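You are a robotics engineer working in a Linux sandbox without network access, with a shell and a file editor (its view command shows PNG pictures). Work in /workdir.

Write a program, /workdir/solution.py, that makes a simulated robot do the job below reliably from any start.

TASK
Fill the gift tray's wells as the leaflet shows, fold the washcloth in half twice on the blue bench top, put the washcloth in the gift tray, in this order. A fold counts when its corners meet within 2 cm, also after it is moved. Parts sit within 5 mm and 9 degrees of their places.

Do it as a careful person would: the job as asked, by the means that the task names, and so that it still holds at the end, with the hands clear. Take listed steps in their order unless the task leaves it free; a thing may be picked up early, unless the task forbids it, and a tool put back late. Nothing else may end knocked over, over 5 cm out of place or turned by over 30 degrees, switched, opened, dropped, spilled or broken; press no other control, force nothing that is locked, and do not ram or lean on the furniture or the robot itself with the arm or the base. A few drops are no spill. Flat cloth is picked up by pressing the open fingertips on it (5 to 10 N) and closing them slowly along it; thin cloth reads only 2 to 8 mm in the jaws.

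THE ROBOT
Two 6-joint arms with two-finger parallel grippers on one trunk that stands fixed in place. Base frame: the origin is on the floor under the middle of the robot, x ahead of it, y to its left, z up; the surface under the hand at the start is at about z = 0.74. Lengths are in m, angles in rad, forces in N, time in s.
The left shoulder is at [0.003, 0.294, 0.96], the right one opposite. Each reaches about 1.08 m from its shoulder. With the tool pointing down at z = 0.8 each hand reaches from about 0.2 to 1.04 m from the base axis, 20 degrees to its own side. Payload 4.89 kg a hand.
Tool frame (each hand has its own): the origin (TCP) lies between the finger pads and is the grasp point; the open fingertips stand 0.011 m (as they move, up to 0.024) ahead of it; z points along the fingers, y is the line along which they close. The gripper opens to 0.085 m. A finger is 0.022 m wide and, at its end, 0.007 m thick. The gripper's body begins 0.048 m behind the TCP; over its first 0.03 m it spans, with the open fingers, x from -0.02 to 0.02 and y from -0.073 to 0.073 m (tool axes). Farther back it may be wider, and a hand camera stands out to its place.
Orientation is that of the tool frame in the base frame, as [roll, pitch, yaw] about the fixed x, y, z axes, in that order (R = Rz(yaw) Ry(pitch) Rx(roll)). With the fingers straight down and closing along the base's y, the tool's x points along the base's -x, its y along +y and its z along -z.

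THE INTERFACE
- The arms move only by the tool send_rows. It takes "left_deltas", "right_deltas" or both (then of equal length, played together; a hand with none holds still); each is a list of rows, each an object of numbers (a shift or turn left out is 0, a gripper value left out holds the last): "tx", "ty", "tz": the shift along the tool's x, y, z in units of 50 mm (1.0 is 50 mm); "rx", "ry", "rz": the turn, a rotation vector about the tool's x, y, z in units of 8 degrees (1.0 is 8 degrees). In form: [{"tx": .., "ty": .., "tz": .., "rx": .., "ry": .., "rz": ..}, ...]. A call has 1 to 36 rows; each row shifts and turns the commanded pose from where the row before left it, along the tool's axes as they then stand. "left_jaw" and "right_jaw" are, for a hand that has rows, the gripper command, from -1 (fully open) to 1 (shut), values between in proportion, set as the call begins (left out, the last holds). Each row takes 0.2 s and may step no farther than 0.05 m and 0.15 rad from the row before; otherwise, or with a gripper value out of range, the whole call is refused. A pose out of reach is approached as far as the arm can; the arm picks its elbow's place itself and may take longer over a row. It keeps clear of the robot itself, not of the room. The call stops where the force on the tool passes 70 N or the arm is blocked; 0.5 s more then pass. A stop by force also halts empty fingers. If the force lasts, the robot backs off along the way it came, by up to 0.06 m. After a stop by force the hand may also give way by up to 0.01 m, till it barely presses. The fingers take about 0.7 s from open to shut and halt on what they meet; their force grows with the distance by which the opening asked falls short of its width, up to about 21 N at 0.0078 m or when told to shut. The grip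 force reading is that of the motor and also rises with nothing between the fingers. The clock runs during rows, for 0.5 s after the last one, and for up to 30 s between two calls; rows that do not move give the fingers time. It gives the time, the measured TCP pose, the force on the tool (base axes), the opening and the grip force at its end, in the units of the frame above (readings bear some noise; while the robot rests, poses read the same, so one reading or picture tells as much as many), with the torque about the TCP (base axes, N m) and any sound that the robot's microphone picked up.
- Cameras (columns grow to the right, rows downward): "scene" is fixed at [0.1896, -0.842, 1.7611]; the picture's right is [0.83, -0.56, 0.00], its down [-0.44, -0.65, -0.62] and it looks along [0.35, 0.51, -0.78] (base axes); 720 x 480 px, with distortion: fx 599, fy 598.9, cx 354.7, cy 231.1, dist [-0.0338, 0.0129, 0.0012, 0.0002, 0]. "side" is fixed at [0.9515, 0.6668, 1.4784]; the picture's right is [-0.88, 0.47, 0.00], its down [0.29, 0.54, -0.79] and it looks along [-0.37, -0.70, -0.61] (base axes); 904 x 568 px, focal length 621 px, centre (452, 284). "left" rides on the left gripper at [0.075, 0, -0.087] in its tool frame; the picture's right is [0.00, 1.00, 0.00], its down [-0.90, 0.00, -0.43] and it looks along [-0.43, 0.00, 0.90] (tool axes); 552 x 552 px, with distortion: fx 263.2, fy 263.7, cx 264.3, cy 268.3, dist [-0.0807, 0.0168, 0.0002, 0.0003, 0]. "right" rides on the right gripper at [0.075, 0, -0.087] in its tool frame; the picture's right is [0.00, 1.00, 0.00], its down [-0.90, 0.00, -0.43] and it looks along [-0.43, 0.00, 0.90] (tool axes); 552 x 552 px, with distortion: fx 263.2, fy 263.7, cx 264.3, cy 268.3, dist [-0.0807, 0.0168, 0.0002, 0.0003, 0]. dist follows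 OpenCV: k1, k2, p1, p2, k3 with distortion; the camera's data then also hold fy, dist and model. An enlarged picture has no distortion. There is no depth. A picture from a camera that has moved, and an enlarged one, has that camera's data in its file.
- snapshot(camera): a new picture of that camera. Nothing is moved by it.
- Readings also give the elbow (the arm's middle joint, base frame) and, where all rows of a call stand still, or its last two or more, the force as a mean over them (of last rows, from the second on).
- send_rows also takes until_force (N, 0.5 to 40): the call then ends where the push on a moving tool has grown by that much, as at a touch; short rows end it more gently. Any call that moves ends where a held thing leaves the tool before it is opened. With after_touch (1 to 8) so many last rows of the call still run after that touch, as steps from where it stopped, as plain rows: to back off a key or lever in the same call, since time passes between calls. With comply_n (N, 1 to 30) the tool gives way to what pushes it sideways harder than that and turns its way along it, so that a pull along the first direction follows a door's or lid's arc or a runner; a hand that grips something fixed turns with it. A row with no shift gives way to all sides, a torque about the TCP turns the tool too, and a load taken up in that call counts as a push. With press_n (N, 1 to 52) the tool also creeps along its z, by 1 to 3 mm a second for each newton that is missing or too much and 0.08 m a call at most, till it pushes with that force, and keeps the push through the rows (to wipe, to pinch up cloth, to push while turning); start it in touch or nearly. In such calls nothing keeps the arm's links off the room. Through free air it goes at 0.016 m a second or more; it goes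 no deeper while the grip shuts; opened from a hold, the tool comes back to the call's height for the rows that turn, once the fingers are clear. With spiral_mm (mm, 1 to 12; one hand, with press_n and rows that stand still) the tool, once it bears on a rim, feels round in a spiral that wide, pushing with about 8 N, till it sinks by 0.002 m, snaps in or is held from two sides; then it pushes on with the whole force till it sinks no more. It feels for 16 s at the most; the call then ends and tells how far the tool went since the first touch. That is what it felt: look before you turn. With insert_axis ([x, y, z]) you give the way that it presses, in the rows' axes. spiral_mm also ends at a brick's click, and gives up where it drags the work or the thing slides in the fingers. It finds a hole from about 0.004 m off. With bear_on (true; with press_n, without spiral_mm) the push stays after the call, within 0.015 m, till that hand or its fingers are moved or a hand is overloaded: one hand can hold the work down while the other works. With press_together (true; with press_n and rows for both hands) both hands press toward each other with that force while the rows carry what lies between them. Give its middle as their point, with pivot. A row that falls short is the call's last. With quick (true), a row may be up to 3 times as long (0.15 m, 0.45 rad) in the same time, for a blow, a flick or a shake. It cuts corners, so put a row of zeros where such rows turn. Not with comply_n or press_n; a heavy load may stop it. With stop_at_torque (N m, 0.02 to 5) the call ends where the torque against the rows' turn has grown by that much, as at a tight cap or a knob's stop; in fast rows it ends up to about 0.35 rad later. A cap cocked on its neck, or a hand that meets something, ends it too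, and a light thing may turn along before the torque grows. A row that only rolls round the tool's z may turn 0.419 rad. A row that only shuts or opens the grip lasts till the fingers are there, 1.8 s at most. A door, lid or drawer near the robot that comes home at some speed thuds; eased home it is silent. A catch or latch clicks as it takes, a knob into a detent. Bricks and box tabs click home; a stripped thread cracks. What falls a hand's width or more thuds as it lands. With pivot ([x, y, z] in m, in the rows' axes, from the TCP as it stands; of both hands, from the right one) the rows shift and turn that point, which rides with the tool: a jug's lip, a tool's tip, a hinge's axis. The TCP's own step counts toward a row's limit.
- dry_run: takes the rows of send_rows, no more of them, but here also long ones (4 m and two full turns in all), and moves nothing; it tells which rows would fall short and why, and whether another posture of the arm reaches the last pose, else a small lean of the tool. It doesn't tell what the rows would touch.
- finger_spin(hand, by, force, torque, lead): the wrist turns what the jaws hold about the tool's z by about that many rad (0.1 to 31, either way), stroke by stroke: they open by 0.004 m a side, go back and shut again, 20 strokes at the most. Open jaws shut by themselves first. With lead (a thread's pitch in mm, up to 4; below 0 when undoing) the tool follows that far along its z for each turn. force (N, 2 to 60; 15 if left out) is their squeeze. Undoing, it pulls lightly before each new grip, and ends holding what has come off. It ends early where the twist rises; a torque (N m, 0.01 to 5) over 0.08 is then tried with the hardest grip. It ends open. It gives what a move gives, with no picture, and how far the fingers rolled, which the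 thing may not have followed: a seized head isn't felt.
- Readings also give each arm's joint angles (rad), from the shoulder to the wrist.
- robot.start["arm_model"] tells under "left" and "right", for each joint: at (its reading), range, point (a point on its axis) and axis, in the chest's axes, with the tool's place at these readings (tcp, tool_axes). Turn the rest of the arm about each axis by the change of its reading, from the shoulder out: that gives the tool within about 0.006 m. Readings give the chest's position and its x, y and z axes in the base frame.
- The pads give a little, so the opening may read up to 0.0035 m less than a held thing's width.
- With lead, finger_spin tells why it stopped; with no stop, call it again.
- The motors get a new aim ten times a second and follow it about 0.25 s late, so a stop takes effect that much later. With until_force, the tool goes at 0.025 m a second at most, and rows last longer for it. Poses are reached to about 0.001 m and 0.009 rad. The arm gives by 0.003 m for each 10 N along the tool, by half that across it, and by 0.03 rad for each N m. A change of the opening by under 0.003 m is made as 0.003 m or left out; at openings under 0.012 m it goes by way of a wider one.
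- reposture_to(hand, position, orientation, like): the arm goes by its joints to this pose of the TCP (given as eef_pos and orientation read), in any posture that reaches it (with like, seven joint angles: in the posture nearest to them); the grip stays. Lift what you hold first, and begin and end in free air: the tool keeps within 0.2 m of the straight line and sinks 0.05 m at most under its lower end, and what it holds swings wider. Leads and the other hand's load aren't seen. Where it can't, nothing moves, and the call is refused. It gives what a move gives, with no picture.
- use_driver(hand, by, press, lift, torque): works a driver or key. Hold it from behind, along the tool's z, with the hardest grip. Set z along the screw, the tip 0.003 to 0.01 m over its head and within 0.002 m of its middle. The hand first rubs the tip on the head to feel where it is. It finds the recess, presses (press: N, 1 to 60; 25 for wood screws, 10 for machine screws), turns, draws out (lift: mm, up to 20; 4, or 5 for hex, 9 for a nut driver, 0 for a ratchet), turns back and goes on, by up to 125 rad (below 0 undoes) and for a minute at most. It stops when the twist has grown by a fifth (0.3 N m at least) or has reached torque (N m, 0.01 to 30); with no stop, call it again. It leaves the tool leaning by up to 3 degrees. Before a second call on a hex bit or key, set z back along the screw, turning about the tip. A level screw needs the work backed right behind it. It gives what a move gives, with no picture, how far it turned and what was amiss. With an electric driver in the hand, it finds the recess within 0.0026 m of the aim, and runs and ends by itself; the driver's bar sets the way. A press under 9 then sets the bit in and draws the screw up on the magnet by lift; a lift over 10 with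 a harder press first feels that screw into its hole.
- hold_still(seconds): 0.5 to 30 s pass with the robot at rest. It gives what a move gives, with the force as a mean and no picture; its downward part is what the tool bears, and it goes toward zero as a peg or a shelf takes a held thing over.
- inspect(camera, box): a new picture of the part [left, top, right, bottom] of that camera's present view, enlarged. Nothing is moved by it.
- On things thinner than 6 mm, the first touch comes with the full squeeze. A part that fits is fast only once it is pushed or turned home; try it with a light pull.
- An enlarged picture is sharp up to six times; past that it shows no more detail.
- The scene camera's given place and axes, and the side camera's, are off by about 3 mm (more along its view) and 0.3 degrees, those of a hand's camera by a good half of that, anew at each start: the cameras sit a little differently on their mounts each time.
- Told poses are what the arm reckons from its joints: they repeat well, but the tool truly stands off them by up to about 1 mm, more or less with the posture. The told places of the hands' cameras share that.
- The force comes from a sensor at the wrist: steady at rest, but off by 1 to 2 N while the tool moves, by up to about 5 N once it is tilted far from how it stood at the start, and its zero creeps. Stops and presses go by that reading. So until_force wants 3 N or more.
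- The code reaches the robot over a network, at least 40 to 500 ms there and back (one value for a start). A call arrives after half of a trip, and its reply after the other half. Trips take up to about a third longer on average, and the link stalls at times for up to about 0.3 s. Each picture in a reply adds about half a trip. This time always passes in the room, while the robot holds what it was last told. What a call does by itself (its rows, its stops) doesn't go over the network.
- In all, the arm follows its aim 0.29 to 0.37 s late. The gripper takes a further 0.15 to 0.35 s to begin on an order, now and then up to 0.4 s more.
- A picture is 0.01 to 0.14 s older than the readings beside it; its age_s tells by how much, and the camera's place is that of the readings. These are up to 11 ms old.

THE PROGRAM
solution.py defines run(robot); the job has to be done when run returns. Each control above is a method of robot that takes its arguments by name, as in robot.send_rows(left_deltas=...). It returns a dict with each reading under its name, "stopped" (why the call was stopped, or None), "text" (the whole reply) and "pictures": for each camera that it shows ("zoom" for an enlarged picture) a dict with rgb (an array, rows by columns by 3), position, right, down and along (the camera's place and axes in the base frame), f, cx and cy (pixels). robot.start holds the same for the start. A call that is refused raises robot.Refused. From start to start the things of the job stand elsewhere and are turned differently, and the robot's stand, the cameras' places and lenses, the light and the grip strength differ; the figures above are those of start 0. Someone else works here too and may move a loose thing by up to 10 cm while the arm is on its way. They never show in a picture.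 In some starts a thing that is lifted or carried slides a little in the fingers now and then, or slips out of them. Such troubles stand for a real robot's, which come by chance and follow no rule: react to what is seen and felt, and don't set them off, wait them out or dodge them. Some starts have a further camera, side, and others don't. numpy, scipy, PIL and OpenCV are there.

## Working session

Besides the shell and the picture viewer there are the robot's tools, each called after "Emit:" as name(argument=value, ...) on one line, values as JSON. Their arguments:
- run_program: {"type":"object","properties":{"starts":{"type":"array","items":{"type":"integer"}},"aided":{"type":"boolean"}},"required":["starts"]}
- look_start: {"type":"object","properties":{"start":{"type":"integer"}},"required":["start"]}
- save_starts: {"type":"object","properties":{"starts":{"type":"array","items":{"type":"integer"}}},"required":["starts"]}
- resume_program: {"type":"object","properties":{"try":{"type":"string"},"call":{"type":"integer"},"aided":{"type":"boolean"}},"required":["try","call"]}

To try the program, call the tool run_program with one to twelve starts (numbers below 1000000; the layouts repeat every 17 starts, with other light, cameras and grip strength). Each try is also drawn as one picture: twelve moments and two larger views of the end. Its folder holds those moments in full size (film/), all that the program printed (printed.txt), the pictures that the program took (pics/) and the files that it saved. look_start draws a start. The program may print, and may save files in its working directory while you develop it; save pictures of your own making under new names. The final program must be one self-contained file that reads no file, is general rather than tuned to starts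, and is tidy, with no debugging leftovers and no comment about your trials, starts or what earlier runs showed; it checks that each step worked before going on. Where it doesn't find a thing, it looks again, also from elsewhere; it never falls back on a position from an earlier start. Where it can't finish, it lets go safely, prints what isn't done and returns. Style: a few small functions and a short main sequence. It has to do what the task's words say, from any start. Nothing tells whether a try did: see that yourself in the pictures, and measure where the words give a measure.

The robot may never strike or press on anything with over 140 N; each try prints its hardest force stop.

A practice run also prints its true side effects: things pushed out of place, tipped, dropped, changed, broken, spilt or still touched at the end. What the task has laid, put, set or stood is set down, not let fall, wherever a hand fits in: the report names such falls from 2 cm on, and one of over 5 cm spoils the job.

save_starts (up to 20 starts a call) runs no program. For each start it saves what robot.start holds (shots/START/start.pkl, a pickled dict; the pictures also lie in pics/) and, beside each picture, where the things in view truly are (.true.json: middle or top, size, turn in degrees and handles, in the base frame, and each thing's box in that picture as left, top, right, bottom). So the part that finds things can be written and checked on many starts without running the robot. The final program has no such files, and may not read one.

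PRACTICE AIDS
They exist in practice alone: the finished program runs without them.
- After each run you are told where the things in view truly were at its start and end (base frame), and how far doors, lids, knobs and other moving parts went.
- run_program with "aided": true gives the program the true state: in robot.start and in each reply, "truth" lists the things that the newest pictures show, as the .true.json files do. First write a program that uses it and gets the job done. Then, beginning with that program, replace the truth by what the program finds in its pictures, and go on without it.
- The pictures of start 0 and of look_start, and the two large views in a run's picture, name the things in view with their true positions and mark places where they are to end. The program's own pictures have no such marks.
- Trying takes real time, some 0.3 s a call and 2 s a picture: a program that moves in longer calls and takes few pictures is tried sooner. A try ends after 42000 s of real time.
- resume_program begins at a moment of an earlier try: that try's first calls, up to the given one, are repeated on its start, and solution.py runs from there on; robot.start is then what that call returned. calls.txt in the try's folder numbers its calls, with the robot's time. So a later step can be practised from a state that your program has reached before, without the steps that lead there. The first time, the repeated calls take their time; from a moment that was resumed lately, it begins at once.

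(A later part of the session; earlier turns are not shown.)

View /workdir/dev/m.png

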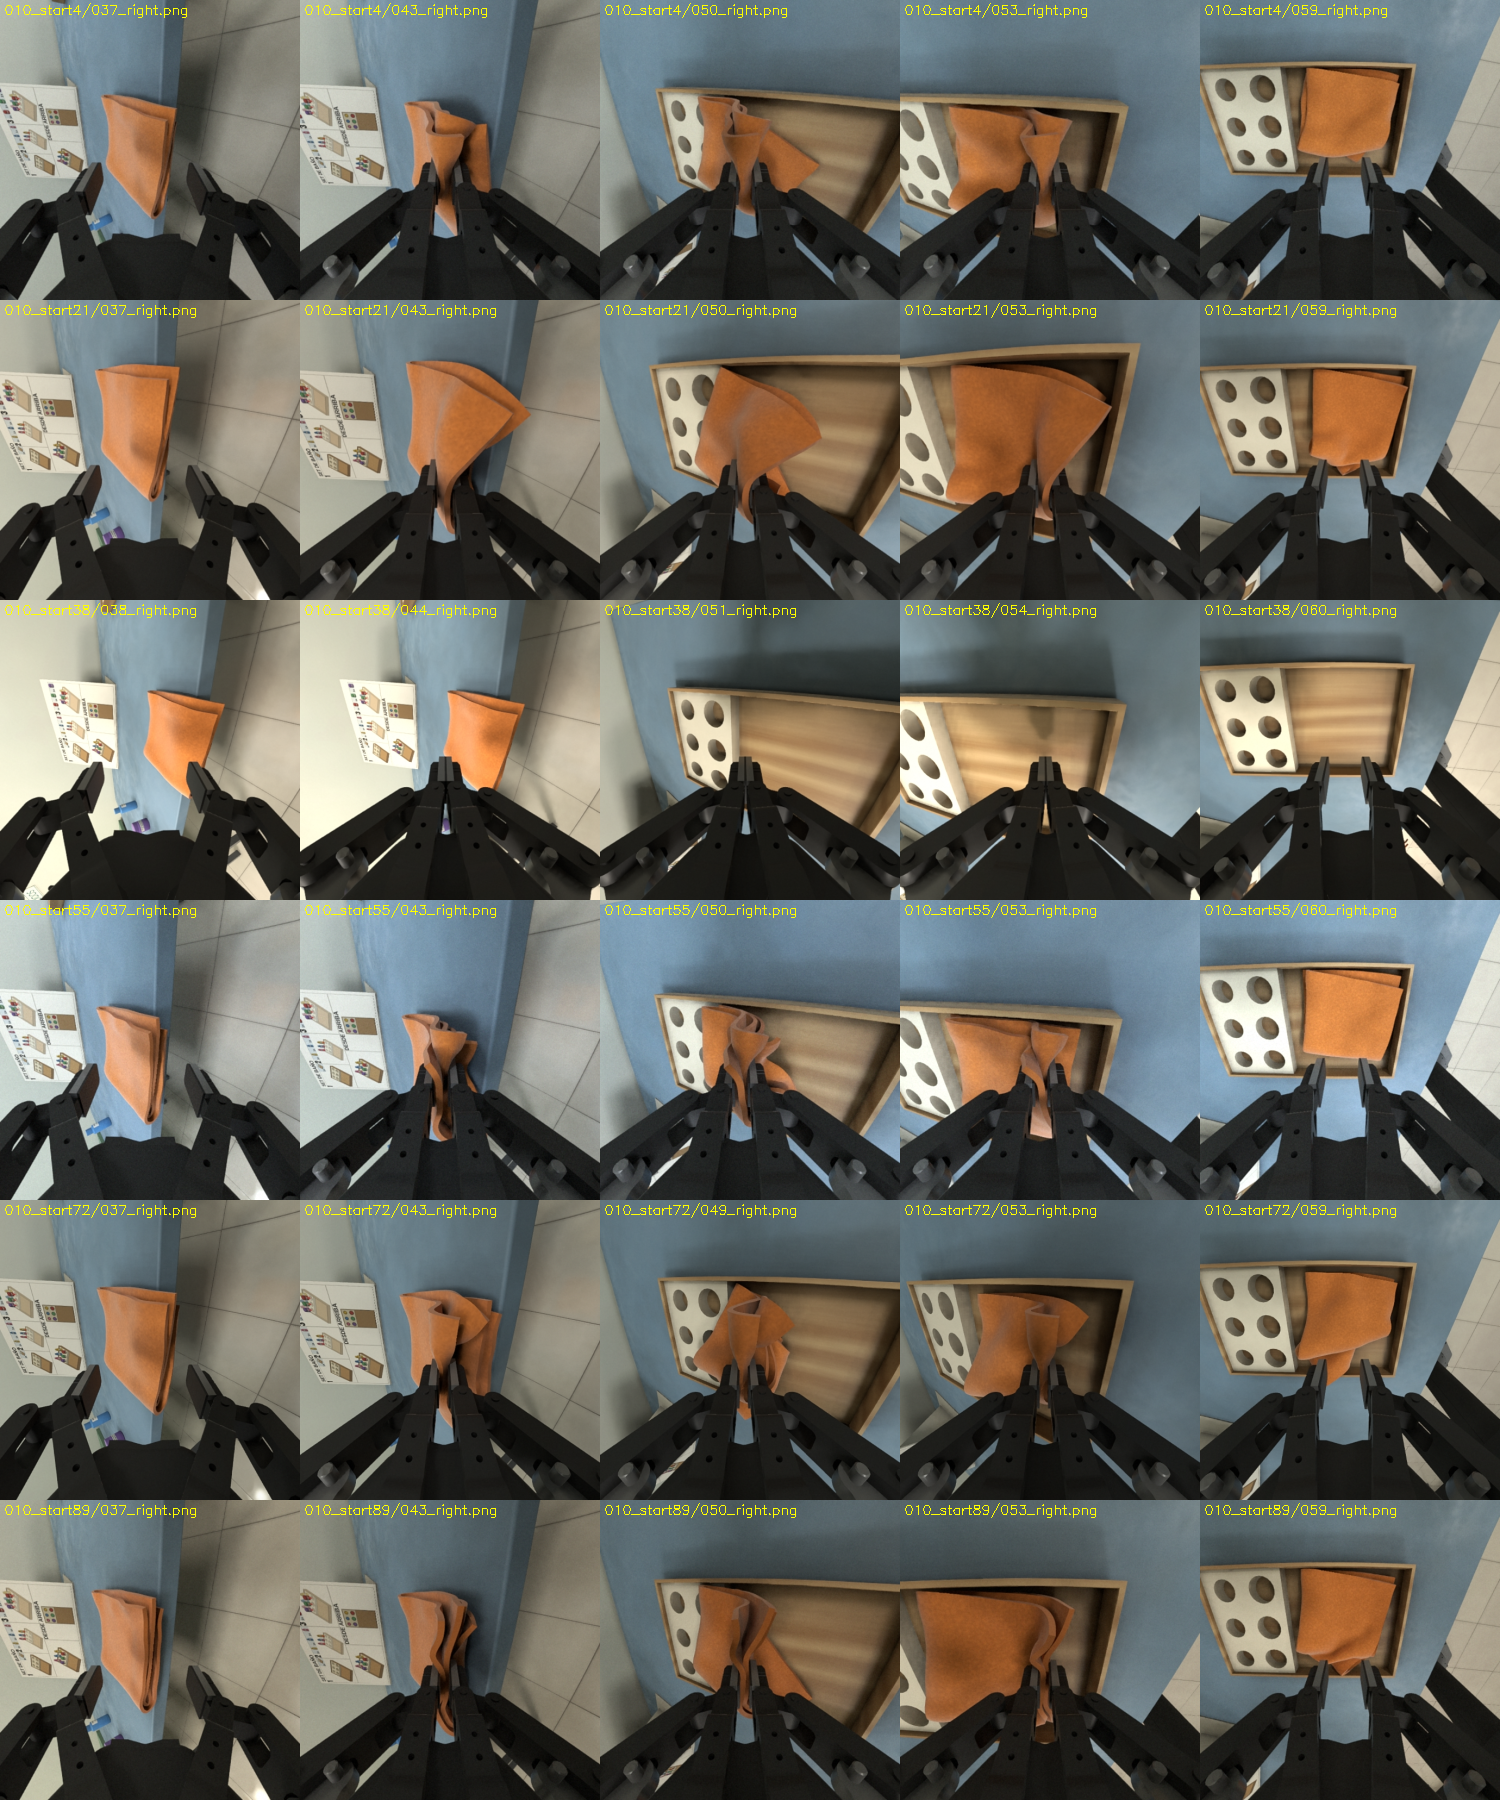

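```bash
cd /workdir; ls; ls dev runs; cat dev/lib0.py dev/cl.py dev/folds.py
```

```text
dev
pics
runs
shots
solution.py
start0
dev:
batch.sh
cl.py
e1.py
e2.py
e3.py
e4.py
e5.py
e6.py
e7.py
e8.py
folds.py
last.sh
lib0.py
m.png
mont.py
scenes0.png
scenes1.png
scenes2.png

runs:
002_start0
003_start0
004_start4
005_start4
006_start21
006_start4
007_start21
007_start38
007_start4
007_start55
007_start72
007_start89
008_start106
008_start123
008_start140
008_start157
008_start21
008_start38
008_start4
008_start55
008_start72
008_start89
009_start106
009_start123
009_start140
009_start157
009_start21
009_start38
009_start4
009_start55
009_start72
009_start89
010_start21
010_start38
010_start4
010_start55
010_start72
010_start89
import numpy as np, cv2, time
from scipy.spatial.transform import Rotation as Rot
UP=np.array([0,0,1.0])
def down(yaw=0.0, lean=None):
    """yaw 0: camera toward the robot (tool x = -X)."""
    R=Rot.from_euler('z',yaw).as_matrix()@np.diag([-1.0,1,-1])
    if lean is not None: R=Rot.from_rotvec(lean).as_matrix()@R
    return R
class Bot:
    def __init__(s,robot):
        s.r=robot; s.last=robot.start; s.truth=robot.start.get('truth')
    def note(s,rep):
        if 'left_eef_pos' in rep: s.last=rep
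        if 'truth' in rep: s.truth=rep['truth']
        return rep
    def pose(s,h):
        return np.array(s.last[h+'_eef_pos'],float), Rot.from_euler('xyz',s.last[h+'_orientation']).as_matrix()
    def play(s,paths,jaws={},**o):
        rows={}
        for h,path in paths.items():
            p,R=s.pose(h); out=[]
            for q,Q in path:
                t=R.T@(q-p)/0.05; r=Rot.from_matrix(R.T@Q).as_rotvec()/np.radians(8)
                out.append(dict(zip(('tx','ty','tz','rx','ry','rz'),map(float,[*t,*r])))); p,R=q,Q
            rows[h]=out
        n=max(map(len,rows.values()))
        for h in rows: rows[h]+= [{'tx':0.0}]*(n-len(rows[h]))
        for i in range(0,n,36):
            a={h+'_deltas':v[i:i+36] for h,v in rows.items()}
            a.update({h+'_jaw':float(np.clip(1-2*g/0.085,-1,1)) for h,g in jaws.items()})
            rep=s.note(s.r.send_rows(**a,**o))
            if rep['stopped']: print('  stopped:',rep['stopped']); break
        return rep
    def line(s,a,b,step=0.04,turn=0.12,n=None):
        (p,R),(q,Q)=a,b
        q=np.asarray(q,float)
        w=Rot.from_matrix(R.T@Q).as_rotvec()
        if n is None: n=max(1,int(np.ceil(max(np.linalg.norm(q-p)/step,np.linalg.norm(w)/turn))))
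        return [(p+(q-p)*k/n,R@Rot.from_rotvec(w*k/n).as_matrix()) for k in range(1,n+1)]
    def route(s,h,pts,step=0.04):
        a=s.pose(h); out=[]
        for b in pts:
            b=(np.asarray(b[0],float),b[1]); out+=s.line(a,b,step); a=b
        return out
    def go(s,h,*pts,step=0.04,jaw=None,**o):
        return s.play({h:s.route(h,pts,step)},{} if jaw is None else {h:jaw},**o)
    def go2(s,tg,step=0.04,jaws={},**o):
        return s.play({h:s.route(h,p,step) for h,p in tg.items()},jaws,**o)
    def jaw(s,jaws,n=4,**o):
        return s.play({h:[s.pose(h)]*n for h in jaws},jaws,**o)
    def snap(s,c): return s.note(s.r.snapshot(camera=c))['pictures'][c]
    def zoom(s,c,box): return s.note(s.r.inspect(camera=c,box=[int(b) for b in box]))['pictures']['zoom']
    def thing(s,name):
        return [t for t in s.truth if t['name']==name][0]
    def show(s,tag,hands=('left','right')):
        L=s.last
        print(tag,'t',L['t'],*[f"| {h} {L[h+'_eef_pos']} F{L[h+'_ft_force']} gap {L[h+'_finger_gap']} g {L[h+'_grasp_force']}" for h in hands])
def project(pic,P):
    d=np.asarray(P,float)-pic['position']
    x,y,z=d@pic['right'],d@pic['down'],d@pic['along']
    x,y=x/z,y/z
    if 'dist' in pic:
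        k1,k2,p1,p2,k3=pic['dist']; r=x*x+y*y; g=1+r*(k1+r*(k2+r*k3))
        x,y=x*g+2*p1*x*y+p2*(r+2*x*x),y*g+p1*(r+2*y*y)+2*p2*x*y
    return np.stack([pic['f']*x+pic['cx'],pic.get('fy',pic['f'])*y+pic['cy']],-1)
def zoom_at(b,c,pic,P,half):
    u,v=project(pic,P); H,W=pic['rgb'].shape[:2]
    return b.zoom(c,[max(0,u-half),max(0,v-half),min(W,u+half),min(H,v+half)])
def cloth(b): return np.array(b.thing('washcloth')['own_corners'])
def pc(b,tag):
    b.note(b.r.hold_still(seconds=0.5))
    t=b.thing('washcloth'); print(tag,t['own_corners'],t['top_z'],t['lies_open'])
def view(b,P,half=90,cam='side'):
    return zoom_at(b,cam,b.r.start['pictures'][cam],P,half)
def unit(v): v=np.asarray(v,float); return v/np.linalg.norm(v)
def frame(C):
    """near-right, far-right, far-left, near-left order + axes"""
    c=C.mean(0); a=np.arctan2(C[:,1]-c[1],C[:,0]-c[0]); o=np.argsort(a)
    nr,fr,fl,nl=C[o]
    u=unit((fr+fl-nr-nl)*[1,1,0]); v=np.cross(UP,u)
    return o,u,v,np.arctan2(u[1],u[0])
def local(b,tag,c,u,v,o):
    b.note(b.r.hold_still(seconds=0.5))
    C=cloth(b)[o]; t=b.thing('washcloth')
    print(tag,' '.join('(%4.0f %4.0f %3.0f)'%((p-c)@u*1e3,(p-c)@v*1e3,(p[2]-.74)*1e3) for p in C),'top',t['top_z'],t['lies_open'])
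def at(p,z): return np.array([p[0],p[1],z])
def pinch(b,P,R,G,force=7,zs=0.772,steps=(0.02,0.0)):
    b.go2({h:[(at(P[h],0.86),R[h]),(at(P[h],zs),R[h])] for h in P},jaws={h:G for h in P})
    b.jaw({h:G for h in P},n=7,press_n=force); b.show('press',P)
    for g in steps:
        b.jaw({h:g for h in P},n=4,press_n=force)
    b.show('close',P)
def fold1(b):
    C=cloth(b); o,u,v,yaw=frame(C); nr,fr,fl,nl=C[o]; c=C.mean(0)
    R={'left':down(yaw-np.pi/2),'right':down(yaw+np.pi/2)}; G=0.03; d=0.022
    P={'left':fl-d*u-0.02*v,'right':fr-d*u+0.02*v}
    pinch(b,P,R,G,steps=(0.0,))
    local(b,'pinched',c,u,v,o)
    S={h:b.pose(h)[0]-0.024*UP for h in P}
    def pose(h,s,z,lean):
        Q=Rot.from_rotvec(-v*lean).as_matrix()@R[h]
        tip=S[h]-u*s+UP*z
        return tip-0.024*Q[:,2],Q
    way=[(0.01,0.03,0),(0.05,0.07,0.1),(0.11,0.085,0.3),(0.165,0.06,0.5),(0.205,0.02,0.6)]
    b.go2({h:[pose(h,*w) for w in way] for h in P},step=0.015); b.show('end'); local(b,'end',c,u,v,o)
    b.jaw({h:0.03 for h in P}); local(b,'open',c,u,v,o)
    b.go2({h:[pose(h,0.25,0.05,0.6),pose(h,0.25,0.15,0.3)] for h in P},step=0.025); local(b,'away',c,u,v,o)
    b.go2({'left':[([0.55,0.45,1.0],down(-1.57))],'right':[([0.6,-0.1,0.95],down(0))]})
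    return c,u,v,o,yaw
def fold2(b,c,u,v,o,yaw,G=0.04,d=0.03,force=10,steps=(0.02,0.0)):
    h='right'
    nr,fr,fl,nl=cloth(b)[o]
    R=down(yaw)
    P=(nl+fl)/2+0.066*u-d*v
    pinch(b,{h:P},{h:R},G,force,zs=0.778,steps=steps)
    b.snap(h); local(b,'pinched2',c,u,v,o)
    S=b.pose(h)[0]-0.024*UP
    def pose(s,z,lean):
        Q=Rot.from_rotvec(u*lean).as_matrix()@R
        tip=S-v*s+UP*z
        return tip-0.024*Q[:,2],Q
    E=0.278-2*d-G-0.005
    b.go(h,*[pose(*w) for w in [(0.01,0.03,0),(0.04,0.065,0.1),(E/2,0.08,0.3)]],step=0.015); b.show('mid',[h]); local(b,'mid',c,u,v,o); b.snap(h)
    b.go(h,*[pose(*w) for w in [(E-0.04,0.06,0.5),(E,0.025,0.6)]],step=0.015); b.show('end',[h]); local(b,'end',c,u,v,o); b.snap(h)
    b.jaw({h:G}); local(b,'open',c,u,v,o)
    b.go(h,pose(E+0.05,0.06,0.6),pose(E+0.05,0.15,0.3),step=0.025); local(b,'away',c,u,v,o)
    b.go(h,(at(c+0.0*u-0.07*v,0.88),R)); b.snap(h)
import os, sys
def pinch(b,P,R,G,force=7,zs=0.772,steps=(0.02,0.0)):
    b.go2({h:[(at(P[h],0.86),R[h]),(at(P[h],zs),R[h])] for h in P},jaws={h:G for h in P})
    b.jaw({h:G for h in P},n=5,press_n=force)
    for g in steps:
        b.jaw({h:g for h in P},n=2,press_n=force)
    print('gap',*[round(b.last[h+'_finger_gap']*1e3,1) for h in P],end=' ')
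def local(b,tag,c,u,v,o,quiet=0):
    b.note(b.r.dry_run(left_deltas=[{'tx':0.0}]))
    C=cloth(b)[o]; t=b.thing('washcloth')
    if quiet: return
    D=C[:,None]-C[None]; r=C[0]
    print(tag,' '.join('(%.0f %.0f %.0f)'%((p-r)@u*1e3,(p-r)@v*1e3,(p[2]-r[2])*1e3) for p in C[1:]),'S %.0f'%(np.linalg.norm(D[...,:2],axis=2).max()*1e3),'top',t['top_z'],t['lies_open'])
def fold1(b,G=.03,d=.014,ins=.03,land=.025,skew=0.01,lean=0.6,zend=0.02):
    C=cloth(b); o,u,v,yaw=frame(C); nr,fr,fl,nl=C[o]; c=C.mean(0)
    R={'left':down(yaw-np.pi/2),'right':down(yaw+np.pi/2)}
    P={'left':fl-d*u-ins*v,'right':fr-d*u+ins*v}
    pinch(b,P,R,G,steps=(G*0.55,0.0))
    nr,fr,fl,nl=cloth(b)[o]
    S={h:b.pose(h)[0]-0.024*UP for h in P}
    T={'left':nl-(ins+skew)*v+land*u,'right':nr+(ins-skew)*v+land*u}
    def pose(h,s,z,l):
        Q=Rot.from_rotvec(-v*l).as_matrix()@R[h]
        tip=S[h]+(T[h]-S[h])*[1,1,0]*s+UP*z
        return tip-0.024*Q[:,2],Q
    way=[(0.05,0.03,0),(0.25,0.07,0.15*lean),(0.53,0.085,0.5*lean),(0.8,0.06,0.85*lean),(1,zend,lean)]
    b.go2({h:[pose(h,*w) for w in way] for h in P},step=0.02)
    b.jaw({h:G for h in P})
    b.go2({h:[pose(h,1.25,0.045,lean),pose(h,1.25,0.15,0.3)] for h in P},step=0.03); local(b,'FOLD1',c,u,v,o)
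    b.go2({'left':[([0.55,0.45,1.0],down(-1.57))],'right':[([0.68,0.0,0.92],down(0))]})
    return c,u,v,o,yaw
def fold2(b,c,u,v,o,yaw,G=0.05,d=0.025,mid=0.055,force=10,land=0.031,top=0.065):
    h='right'
    nr,fr,fl,nl=cloth(b)[o]
    R=down(yaw)
    P=nl+mid*u-d*v
    pinch(b,{h:P},{h:R},G,force,zs=0.776,steps=(G*0.6,0.0))
    local(b,'',c,u,v,o,1)
    S=b.pose(h)[0]-0.024*UP
    nr,fr,fl,nl=cloth(b)[o]
    T=nr+mid*u+land*v
    def pose(s,z,lean):
        Q=Rot.from_rotvec(u*lean).as_matrix()@R
        tip=S+(T-S)*[1,1,0]*s+UP*z
        return tip-0.024*Q[:,2],Q
    b.go(h,*[pose(*w) for w in [(0.05,0.03,0),(0.25,top*.8,0.1),(0.5,top,0.3),(0.78,top*.75,0.5)]],step=0.02); local(b,'',c,u,v,o,1)
    T=cloth(b)[o][0]+mid*u+land*v
    b.go(h,pose(1,0.025,0.6),step=0.015)
    b.jaw({h:G})
    b.go(h,pose(1.3,0.06,0.6),pose(1.3,0.15,0.3),step=0.03); local(b,'FOLD2',c,u,v,o)
def spread(b,tag):
    b.note(b.r.dry_run(left_deltas=[{'tx':0.0}])); C=cloth(b); 
    D=C[:,None]-C[None]
    print(tag,'flat %.0f 3d %.0f'%(np.linalg.norm(D[...,:2],axis=2).max()*1e3,np.linalg.norm(D,axis=2).max()*1e3),b.thing('washcloth')['top_z'],b.thing('washcloth')['centre'])
```

```bash
cd /workdir; cat dev/e7.py dev/e8.py dev/batch.sh dev/mont.py; cat shots/0/pics/000_scene.true.json | head -150
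```

```text
def carry(b,c,u,v,o,yaw,G,side,e,lat=0,force=10,way=None,lean=0,pat=0):
    h='right'
    m=cloth(b)[o][0]+0.068*u+0.068*v
    a={'spine':v,'near':-u,'far':u,'open':-v}[side]; n={'spine':-u,'open':-u,'near':-v,'far':-v}[side]
    tray=[t for t in b.truth if t['name']=='gift tray' and 'top' in t][0]
    turn=0 if side in('spine','open') else np.pi/2
    R=down(yaw+turn); P=m+a*(0.07-e)+lat*n
    pinch(b,{h:P},{h:R},G,force,zs=0.783,steps=[g for g in (0.065,0.045,0.028) if g<G-0.005]+[0.0])
    local(b,'pinched3',c,u,v,o)
    z=b.pose(h)[0][2]+0.005
    dy=(np.radians(tray['yaw'])-yaw+np.pi/4)%(np.pi/2)-np.pi/4
    Z=Rot.from_euler('z',dy); a2=Z.apply(a); u2,v2=Z.apply(u),Z.apply(v)
    Lb=0.14-e-(G-0.015)/2
    Q=down(yaw+turn+dy); T=np.array(tray['top'])+a2*(0.075-e-0.002)+Z.apply(lat*n)
    b.go(h,(at(P-a*0.2*Lb,z+0.6*Lb),R),(at(P-a*0.6*Lb,z+Lb),R),(at(P-a*0.7*Lb,z+Lb+0.06),R),step=0.025)
    way=way or [(1.1,1.0),(0.7,0.5),(0.3,0.15),(0,0.03)]
    b.go(h,(at(T-a2*Lb*way[0][0],z+Lb+0.06),Q),step=0.035); local(b,'hang',c,u2,v2,o)
    def pose(s,zz):
        QQ=Rot.from_rotvec(np.cross(UP,a2)*lean*min(1,zz*2)).as_matrix()@Q
        return at(T-a2*Lb*s,z-0.024+Lb*zz)-0.024*QQ[:,2],QQ
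    b.go(h,*[pose(*w) for w in way[:2]],step=0.015); b.snap(h)
    b.go(h,*[pose(*w) for w in way[2:]],step=0.012); local(b,'low',c,u2,v2,o); b.snap(h)
    b.jaw({h:G}); 
    b.go(h,(at(T,0.9),Q),step=0.03); local(b,'END',c,u2,v2,o); b.snap(h)
    print('off centre',np.round((np.array(b.thing('washcloth')['centre'])-tray['top'])@np.array([u2,v2]).T,3))
    if pat:
        p=cloth(b)[o][0]+0.02*(u2+v2)
        b.go(h,(at(p,0.9),Q),(at(p,0.80),Q),jaw=0.0); b.jaw({h:0.0},n=8,press_n=8)
        b.go(h,(at(p,0.9),Q),step=0.02); local(b,'PAT',c,u2,v2,o)
W2=[(1.3,1.0),(0.8,0.45),(0.35,0.08),(0,0.0)]
V=[ (dict(), dict(), dict(G=.06,side='spine',e=.036,pat=1)),
    (dict(), dict(mid=.04), dict(G=.06,side='spine',e=.036,lat=.02)),
    (dict(), dict(), dict(G=.06,side='spine',e=.036,way=W2,pat=1)),
    (dict(), dict(mid=.04), dict(G=.07,side='spine',e=.045,way=W2,lat=.02)),
    (dict(), dict(), dict(G=.085,side='spine',e=.048,way=W2)),
    (dict(), dict(), dict(G=.06,side='far',e=.036,pat=1)),
    (dict(), dict(d=.03,land=.036), dict(G=.06,side='far',e=.036,way=W2)),
    (dict(), dict(d=.03,land=.036,mid=.04), dict(G=.06,side='far',e=.036,way=W2,lat=.025)),
    (dict(skew=.008), dict(), dict(G=.06,side='open',e=.045,way=W2)),
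    (dict(skew=.008), dict(), dict(G=.06,side='spine',e=.036,way=W2,lat=-.02)),
]
def run(robot):
    k=(int(os.getcwd().split('start')[-1])//17)%len(V)
    sys.stdout=open('log.txt','w',buffering=1)
    b=Bot(robot); t0=time.time(); print(V[k])
    a=fold1(b,**V[k][0])
    fold2(b,*a,**V[k][1])
    carry(b,*a,**V[k][2])
def carry(b,c,u,v,o,yaw,over=0.035,th=55,lat=0.035,endtilt=15,way=None,zend=0.012,push=4):
    h='right'
    top=b.thing('blue bench top'); edge=top['top'][0]-top['size'][1]/2
    tray=[t for t in b.truth if t['name']=='gift tray' and 'top' in t][0]
    k=cloth(b)[o][0]; P=k+0.075*u+0.068*v
    R=down(yaw); X=np.array([1.0,0,0]); Y=np.array([0,1.0,0])
    b.go(h,(at(P,0.86),R),(at(P,0.785),R),jaw=0.06)
    b.jaw({h:0.06},n=5,press_n=push)
    p=b.pose(h)[0]; q=np.array([edge-over+0.075,p[1],p[2]])
    b.go(h,(q,down(0)),step=0.008,press_n=push); b.show('slid',[h])
    b.go(h,(at(q,0.86),down(0))); local(b,'SLID',c,X,Y,o); print(np.round(cloth(b)[o]-[edge,0,0.74],3).tolist()); 
    k=cloth(b)[o][0]
    t=np.radians(th); G=0.075
    Q=Rot.from_rotvec([0,-t,0]).as_matrix()@down(np.pi/2); zt=Q[:,2]; n=np.array([np.cos(t),0,np.sin(t)])
    def tcp(x,z): return np.array([edge+x,k[1]+lat,0.74+z])+n*G/2-zt*0.016
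    b.go(h,(tcp(-0.08,0.08),Q),(tcp(-0.06,-0.024),Q),jaw=G)
    b.go(h,(tcp(-0.009,-0.024),Q),step=0.015); b.snap(h)
    b.go(h,(tcp(-0.008,0.002),Q),step=0.01)
    b.jaw({h:0.04},n=2); b.jaw({h:0.0},n=4); print('gap',b.last[h+'_finger_gap'],b.last[h+'_grasp_force']); local(b,'held',c,X,Y,o); b.snap(h)
    tip=b.pose(h)[0]+0.023*zt
    depth=np.linalg.norm((cloth(b).mean(0)-tip)[[0,2]]); print('depth',round(depth,3))
    def pose(p,tilt,dy=0):
        Z=Rot.from_euler('z',dy).as_matrix()
        QQ=Z@Rot.from_rotvec([0,-tilt,0]).as_matrix()@down(np.pi/2)
        return p-0.023*QQ[:,2],QQ
    b.go(h,pose(tip+[0.015,0,0.04],t*0.9),pose(tip+[0.06,0,0.11],t*0.6),pose(tip+[0.08,0,0.19],t*0.5),step=0.02); local(b,'hang',c,X,Y,o)
    dy=(np.radians(tray['yaw'])+np.pi/4)%(np.pi/2)-np.pi/4
    Z=Rot.from_euler('z',dy); u2,v2=Z.apply(X),Z.apply(Y)
    Lb=0.14-0.03
    T=at(np.array(tray['top'])-u2*(0.072-0.03)+v2*(lat-0.07),0.745+0.008+zend)
    way=way or [(1.15,1.0),(0.7,0.5),(0.3,0.13),(0,0.0)]
    et=np.radians(endtilt)
    def w(s,z): return pose(T+u2*Lb*s+UP*Lb*z,et+(t*0.5-et)*min(1,z*2),dy)
    b.go(h,w(way[0][0],1.6),step=0.03)
    b.go(h,*[w(*a) for a in way[:2]],step=0.015); b.snap(h)
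    b.go(h,*[w(*a) for a in way[2:]],step=0.012); b.show('low',[h]); local(b,'low',c,u2,v2,o); b.snap(h)
    b.jaw({h:0.03})
    p,QQ=b.pose(h)
    b.go(h,(p+0.015*UP-0.008*u2,QQ),(p+0.05*UP-0.035*u2,QQ),step=0.01); b.go(h,(at(tray['top'],0.9),down(np.pi/2+dy))); local(b,'END',c,u2,v2,o); b.snap(h)
    print('off centre',np.round((np.array(b.thing('washcloth')['centre'])-tray['top'])@np.array([u2,v2]).T,3))
F2=dict(d=.028,land=.031,mid=.05)
V=[ (dict(), F2, dict()),
    (dict(), F2, dict(lat=.07)),
    (dict(), F2, dict(over=.045,th=65)),
    (dict(), F2, dict(over=.03,lat=.025)),
    (dict(), F2, dict(lat=.05,endtilt=30,zend=.02)),
    (dict(), F2, dict(lat=.05,endtilt=0,push=3)),
]
def run(robot):
    k=(int(os.getcwd().split('start')[-1])//17)%len(V)
    sys.stdout=open('log.txt','w',buffering=1)
    b=Bot(robot); t0=time.time(); print(V[k][2])
    a=fold1(b,**V[k][0])
    fold2(b,*a,**V[k][1])
    carry(b,*a,**V[k][2])
#!/bin/bash
# usage: batch.sh RUN cols size
cd /workdir; L=$(ls -d runs/$1_start* | sort -t t -k3 -n)
for d in $L; do echo == $d; cat $d/log.txt; done
python3 dev/mont.py dev/m.png ${2:-6} ${3:-260} $(for d in $L; do ls $d/pics/*.png | grep -v /000_; done)
import sys, cv2, numpy as np
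def mont(files,out,cols=3,size=552):
    ims=[]
    for f in files:
        im=cv2.imread(f) if isinstance(f,str) else f
        k=size/max(im.shape[:2]); im=cv2.resize(im,None,fx=k,fy=k,interpolation=cv2.INTER_AREA if k<1 else cv2.INTER_CUBIC)
        if isinstance(f,str): cv2.putText(im,'/'.join(f.split('/')[-3::2])[-28:],(4,14),0,0.45,(0,255,255),1)
        ims.append(im)
    H=max(i.shape[0] for i in ims); W=max(i.shape[1] for i in ims)
    ims=[cv2.copyMakeBorder(i,0,H-i.shape[0],0,W-i.shape[1],0) for i in ims]
    cols=min(cols,len(ims))
    while len(ims)%cols: ims.append(ims[0]*0)
    cv2.imwrite(out,np.vstack([np.hstack(ims[i:i+cols]) for i in range(0,len(ims),cols)]))
if __name__=='__main__':
    mont(sys.argv[4:],sys.argv[1],int(sys.argv[2]),int(sys.argv[3]))
{"time_s": 0.0, "things": [{"name": "gift tray", "centre": [0.673, -0.572, 0.756], "size": [0.19, 0.32, 0.032], "yaw": 25.0, "tilt": 0, "foot_top_z": [0.74, 0.772], "box": [388, 283, 594, 456]}, {"name": "shampoo miniature", "centre": [0.632, 0.351, 0.784], "size": [0.032, 0.032, 0.088], "yaw": -135.0, "tilt": 0, "foot_top_z": [0.74, 0.828], "box": [230, 75, 246, 107]}, {"name": "cologne miniature", "centre": [0.771, 0.072, 0.756], "size": [0.032, 0.032, 0.088], "yaw": -7.0, "tilt": 90, "foot_top_z": [0.737, 0.775], "box": [331, 126, 356, 153]}, {"name": "lotion miniature", "centre": [0.497, 0.083, 0.784], "size": [0.032, 0.032, 0.088], "yaw": -68.0, "tilt": 0, "foot_top_z": [0.74, 0.828], "box": [229, 158, 246, 181]}, {"name": "bath salt jar", "centre": [0.648, 0.069, 0.766], "size": [0.038, 0.038, 0.052], "yaw": 149.0, "tilt": 0, "foot_top_z": [0.74, 0.792], "box": [290, 144, 307, 170]}, {"name": "face cream jar", "centre": [0.722, 0.238, 0.766], "size": [0.038, 0.038, 0.052], "yaw": -10.0, "tilt": 0, "foot_top_z":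 [0.74, 0.792], "box": [282, 95, 298, 120]}, {"name": "body scrub jar", "centre": [0.675, 0.134, 0.766], "size": [0.038, 0.038, 0.052], "yaw": 168.0, "tilt": 0, "foot_top_z": [0.74, 0.792], "box": [286, 125, 303, 148]}, {"name": "washcloth", "centre": [0.643, -0.131, 0.743], "corners": [[0.495, -0.004, 0.743], [0.516, -0.278, 0.743], [0.793, -0.258, 0.743], [0.772, 0.018, 0.744]], "top_z": 0.748, "own_corners": [[0.495, -0.004, 0.743], [0.516, -0.278, 0.743], [0.793, -0.258, 0.743], [0.772, 0.018, 0.744]], "lies_open": 1.0, "box": [290, 168, 433, 294]}, {"name": "blue bench top", "top": [0.73, -0.15, 0.74], "size": [1.38, 0.68], "yaw": 90.0}, {"name": "gift tray", "top": [0.699, -0.628, 0.745], "size": [0.18, 0.185], "yaw": 25.0}, {"name": "leaflet", "centre": [0.938, -0.033, 0.873], "size": [0.42, 0.193, 0.265], "yaw": -92.0, "tilt": 0, "foot_top_z": [0.74, 1.005], "box": [345, -1, 521, 213]}]}
```

View /workdir/start0/pics/000_scene.png

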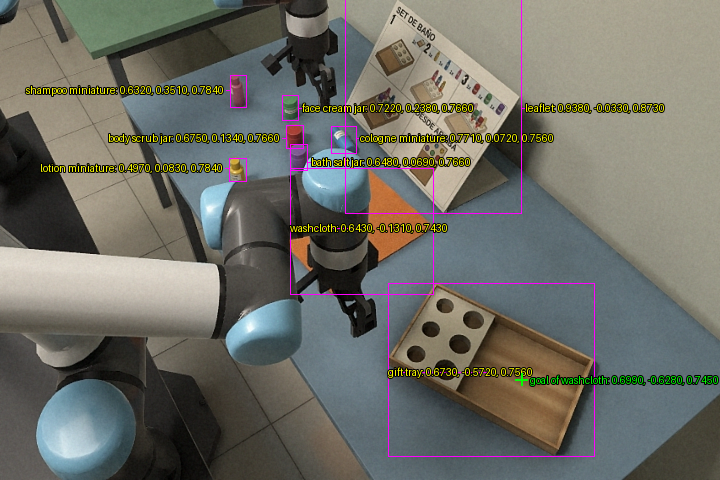

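```bash
cd /workdir; ls runs/003_start0/pics runs/009_start55/pics runs/009_start55/film; python3 dev/mont.py dev/m.png 3 552 runs/003_start0/pics/01[0-4]*.png; nproc; free -g
```

```text
runs/003_start0/pics:
000_left.json
000_left.png
000_right.json
000_right.png
000_scene.json
000_scene.png
000_side.json
000_side.png
001_zoom.json
001_zoom.png
002_zoom.json
002_zoom.png
004_left.json
004_left.png
005_zoom.json
005_zoom.png
006_zoom.json
006_zoom.png
010_right.json
010_right.png
011_zoom.json
011_zoom.png
014_right.json
014_right.png
016_left.json
016_left.png
017_zoom.json
017_zoom.png

runs/009_start55/film:
00_0s.png
01_6s.png
02_15s.png
03_27s.png
04_33s.png
05_39s.png
06_44s.png
07_52s.png
08_58s.png
09_70s.png
10_76s.png
11_77s.png

runs/009_start55/pics:
000_left.json
000_left.png
000_right.json
000_right.png
000_scene.json
000_scene.png
000_side.json
000_side.png
041_right.json
041_right.png
045_right.json
045_right.png
050_right.json
050_right.png
2
               total        used        free      shared  buff/cache   available
Mem:               3           0           3           0           0           3
Swap:              0           0           0
```

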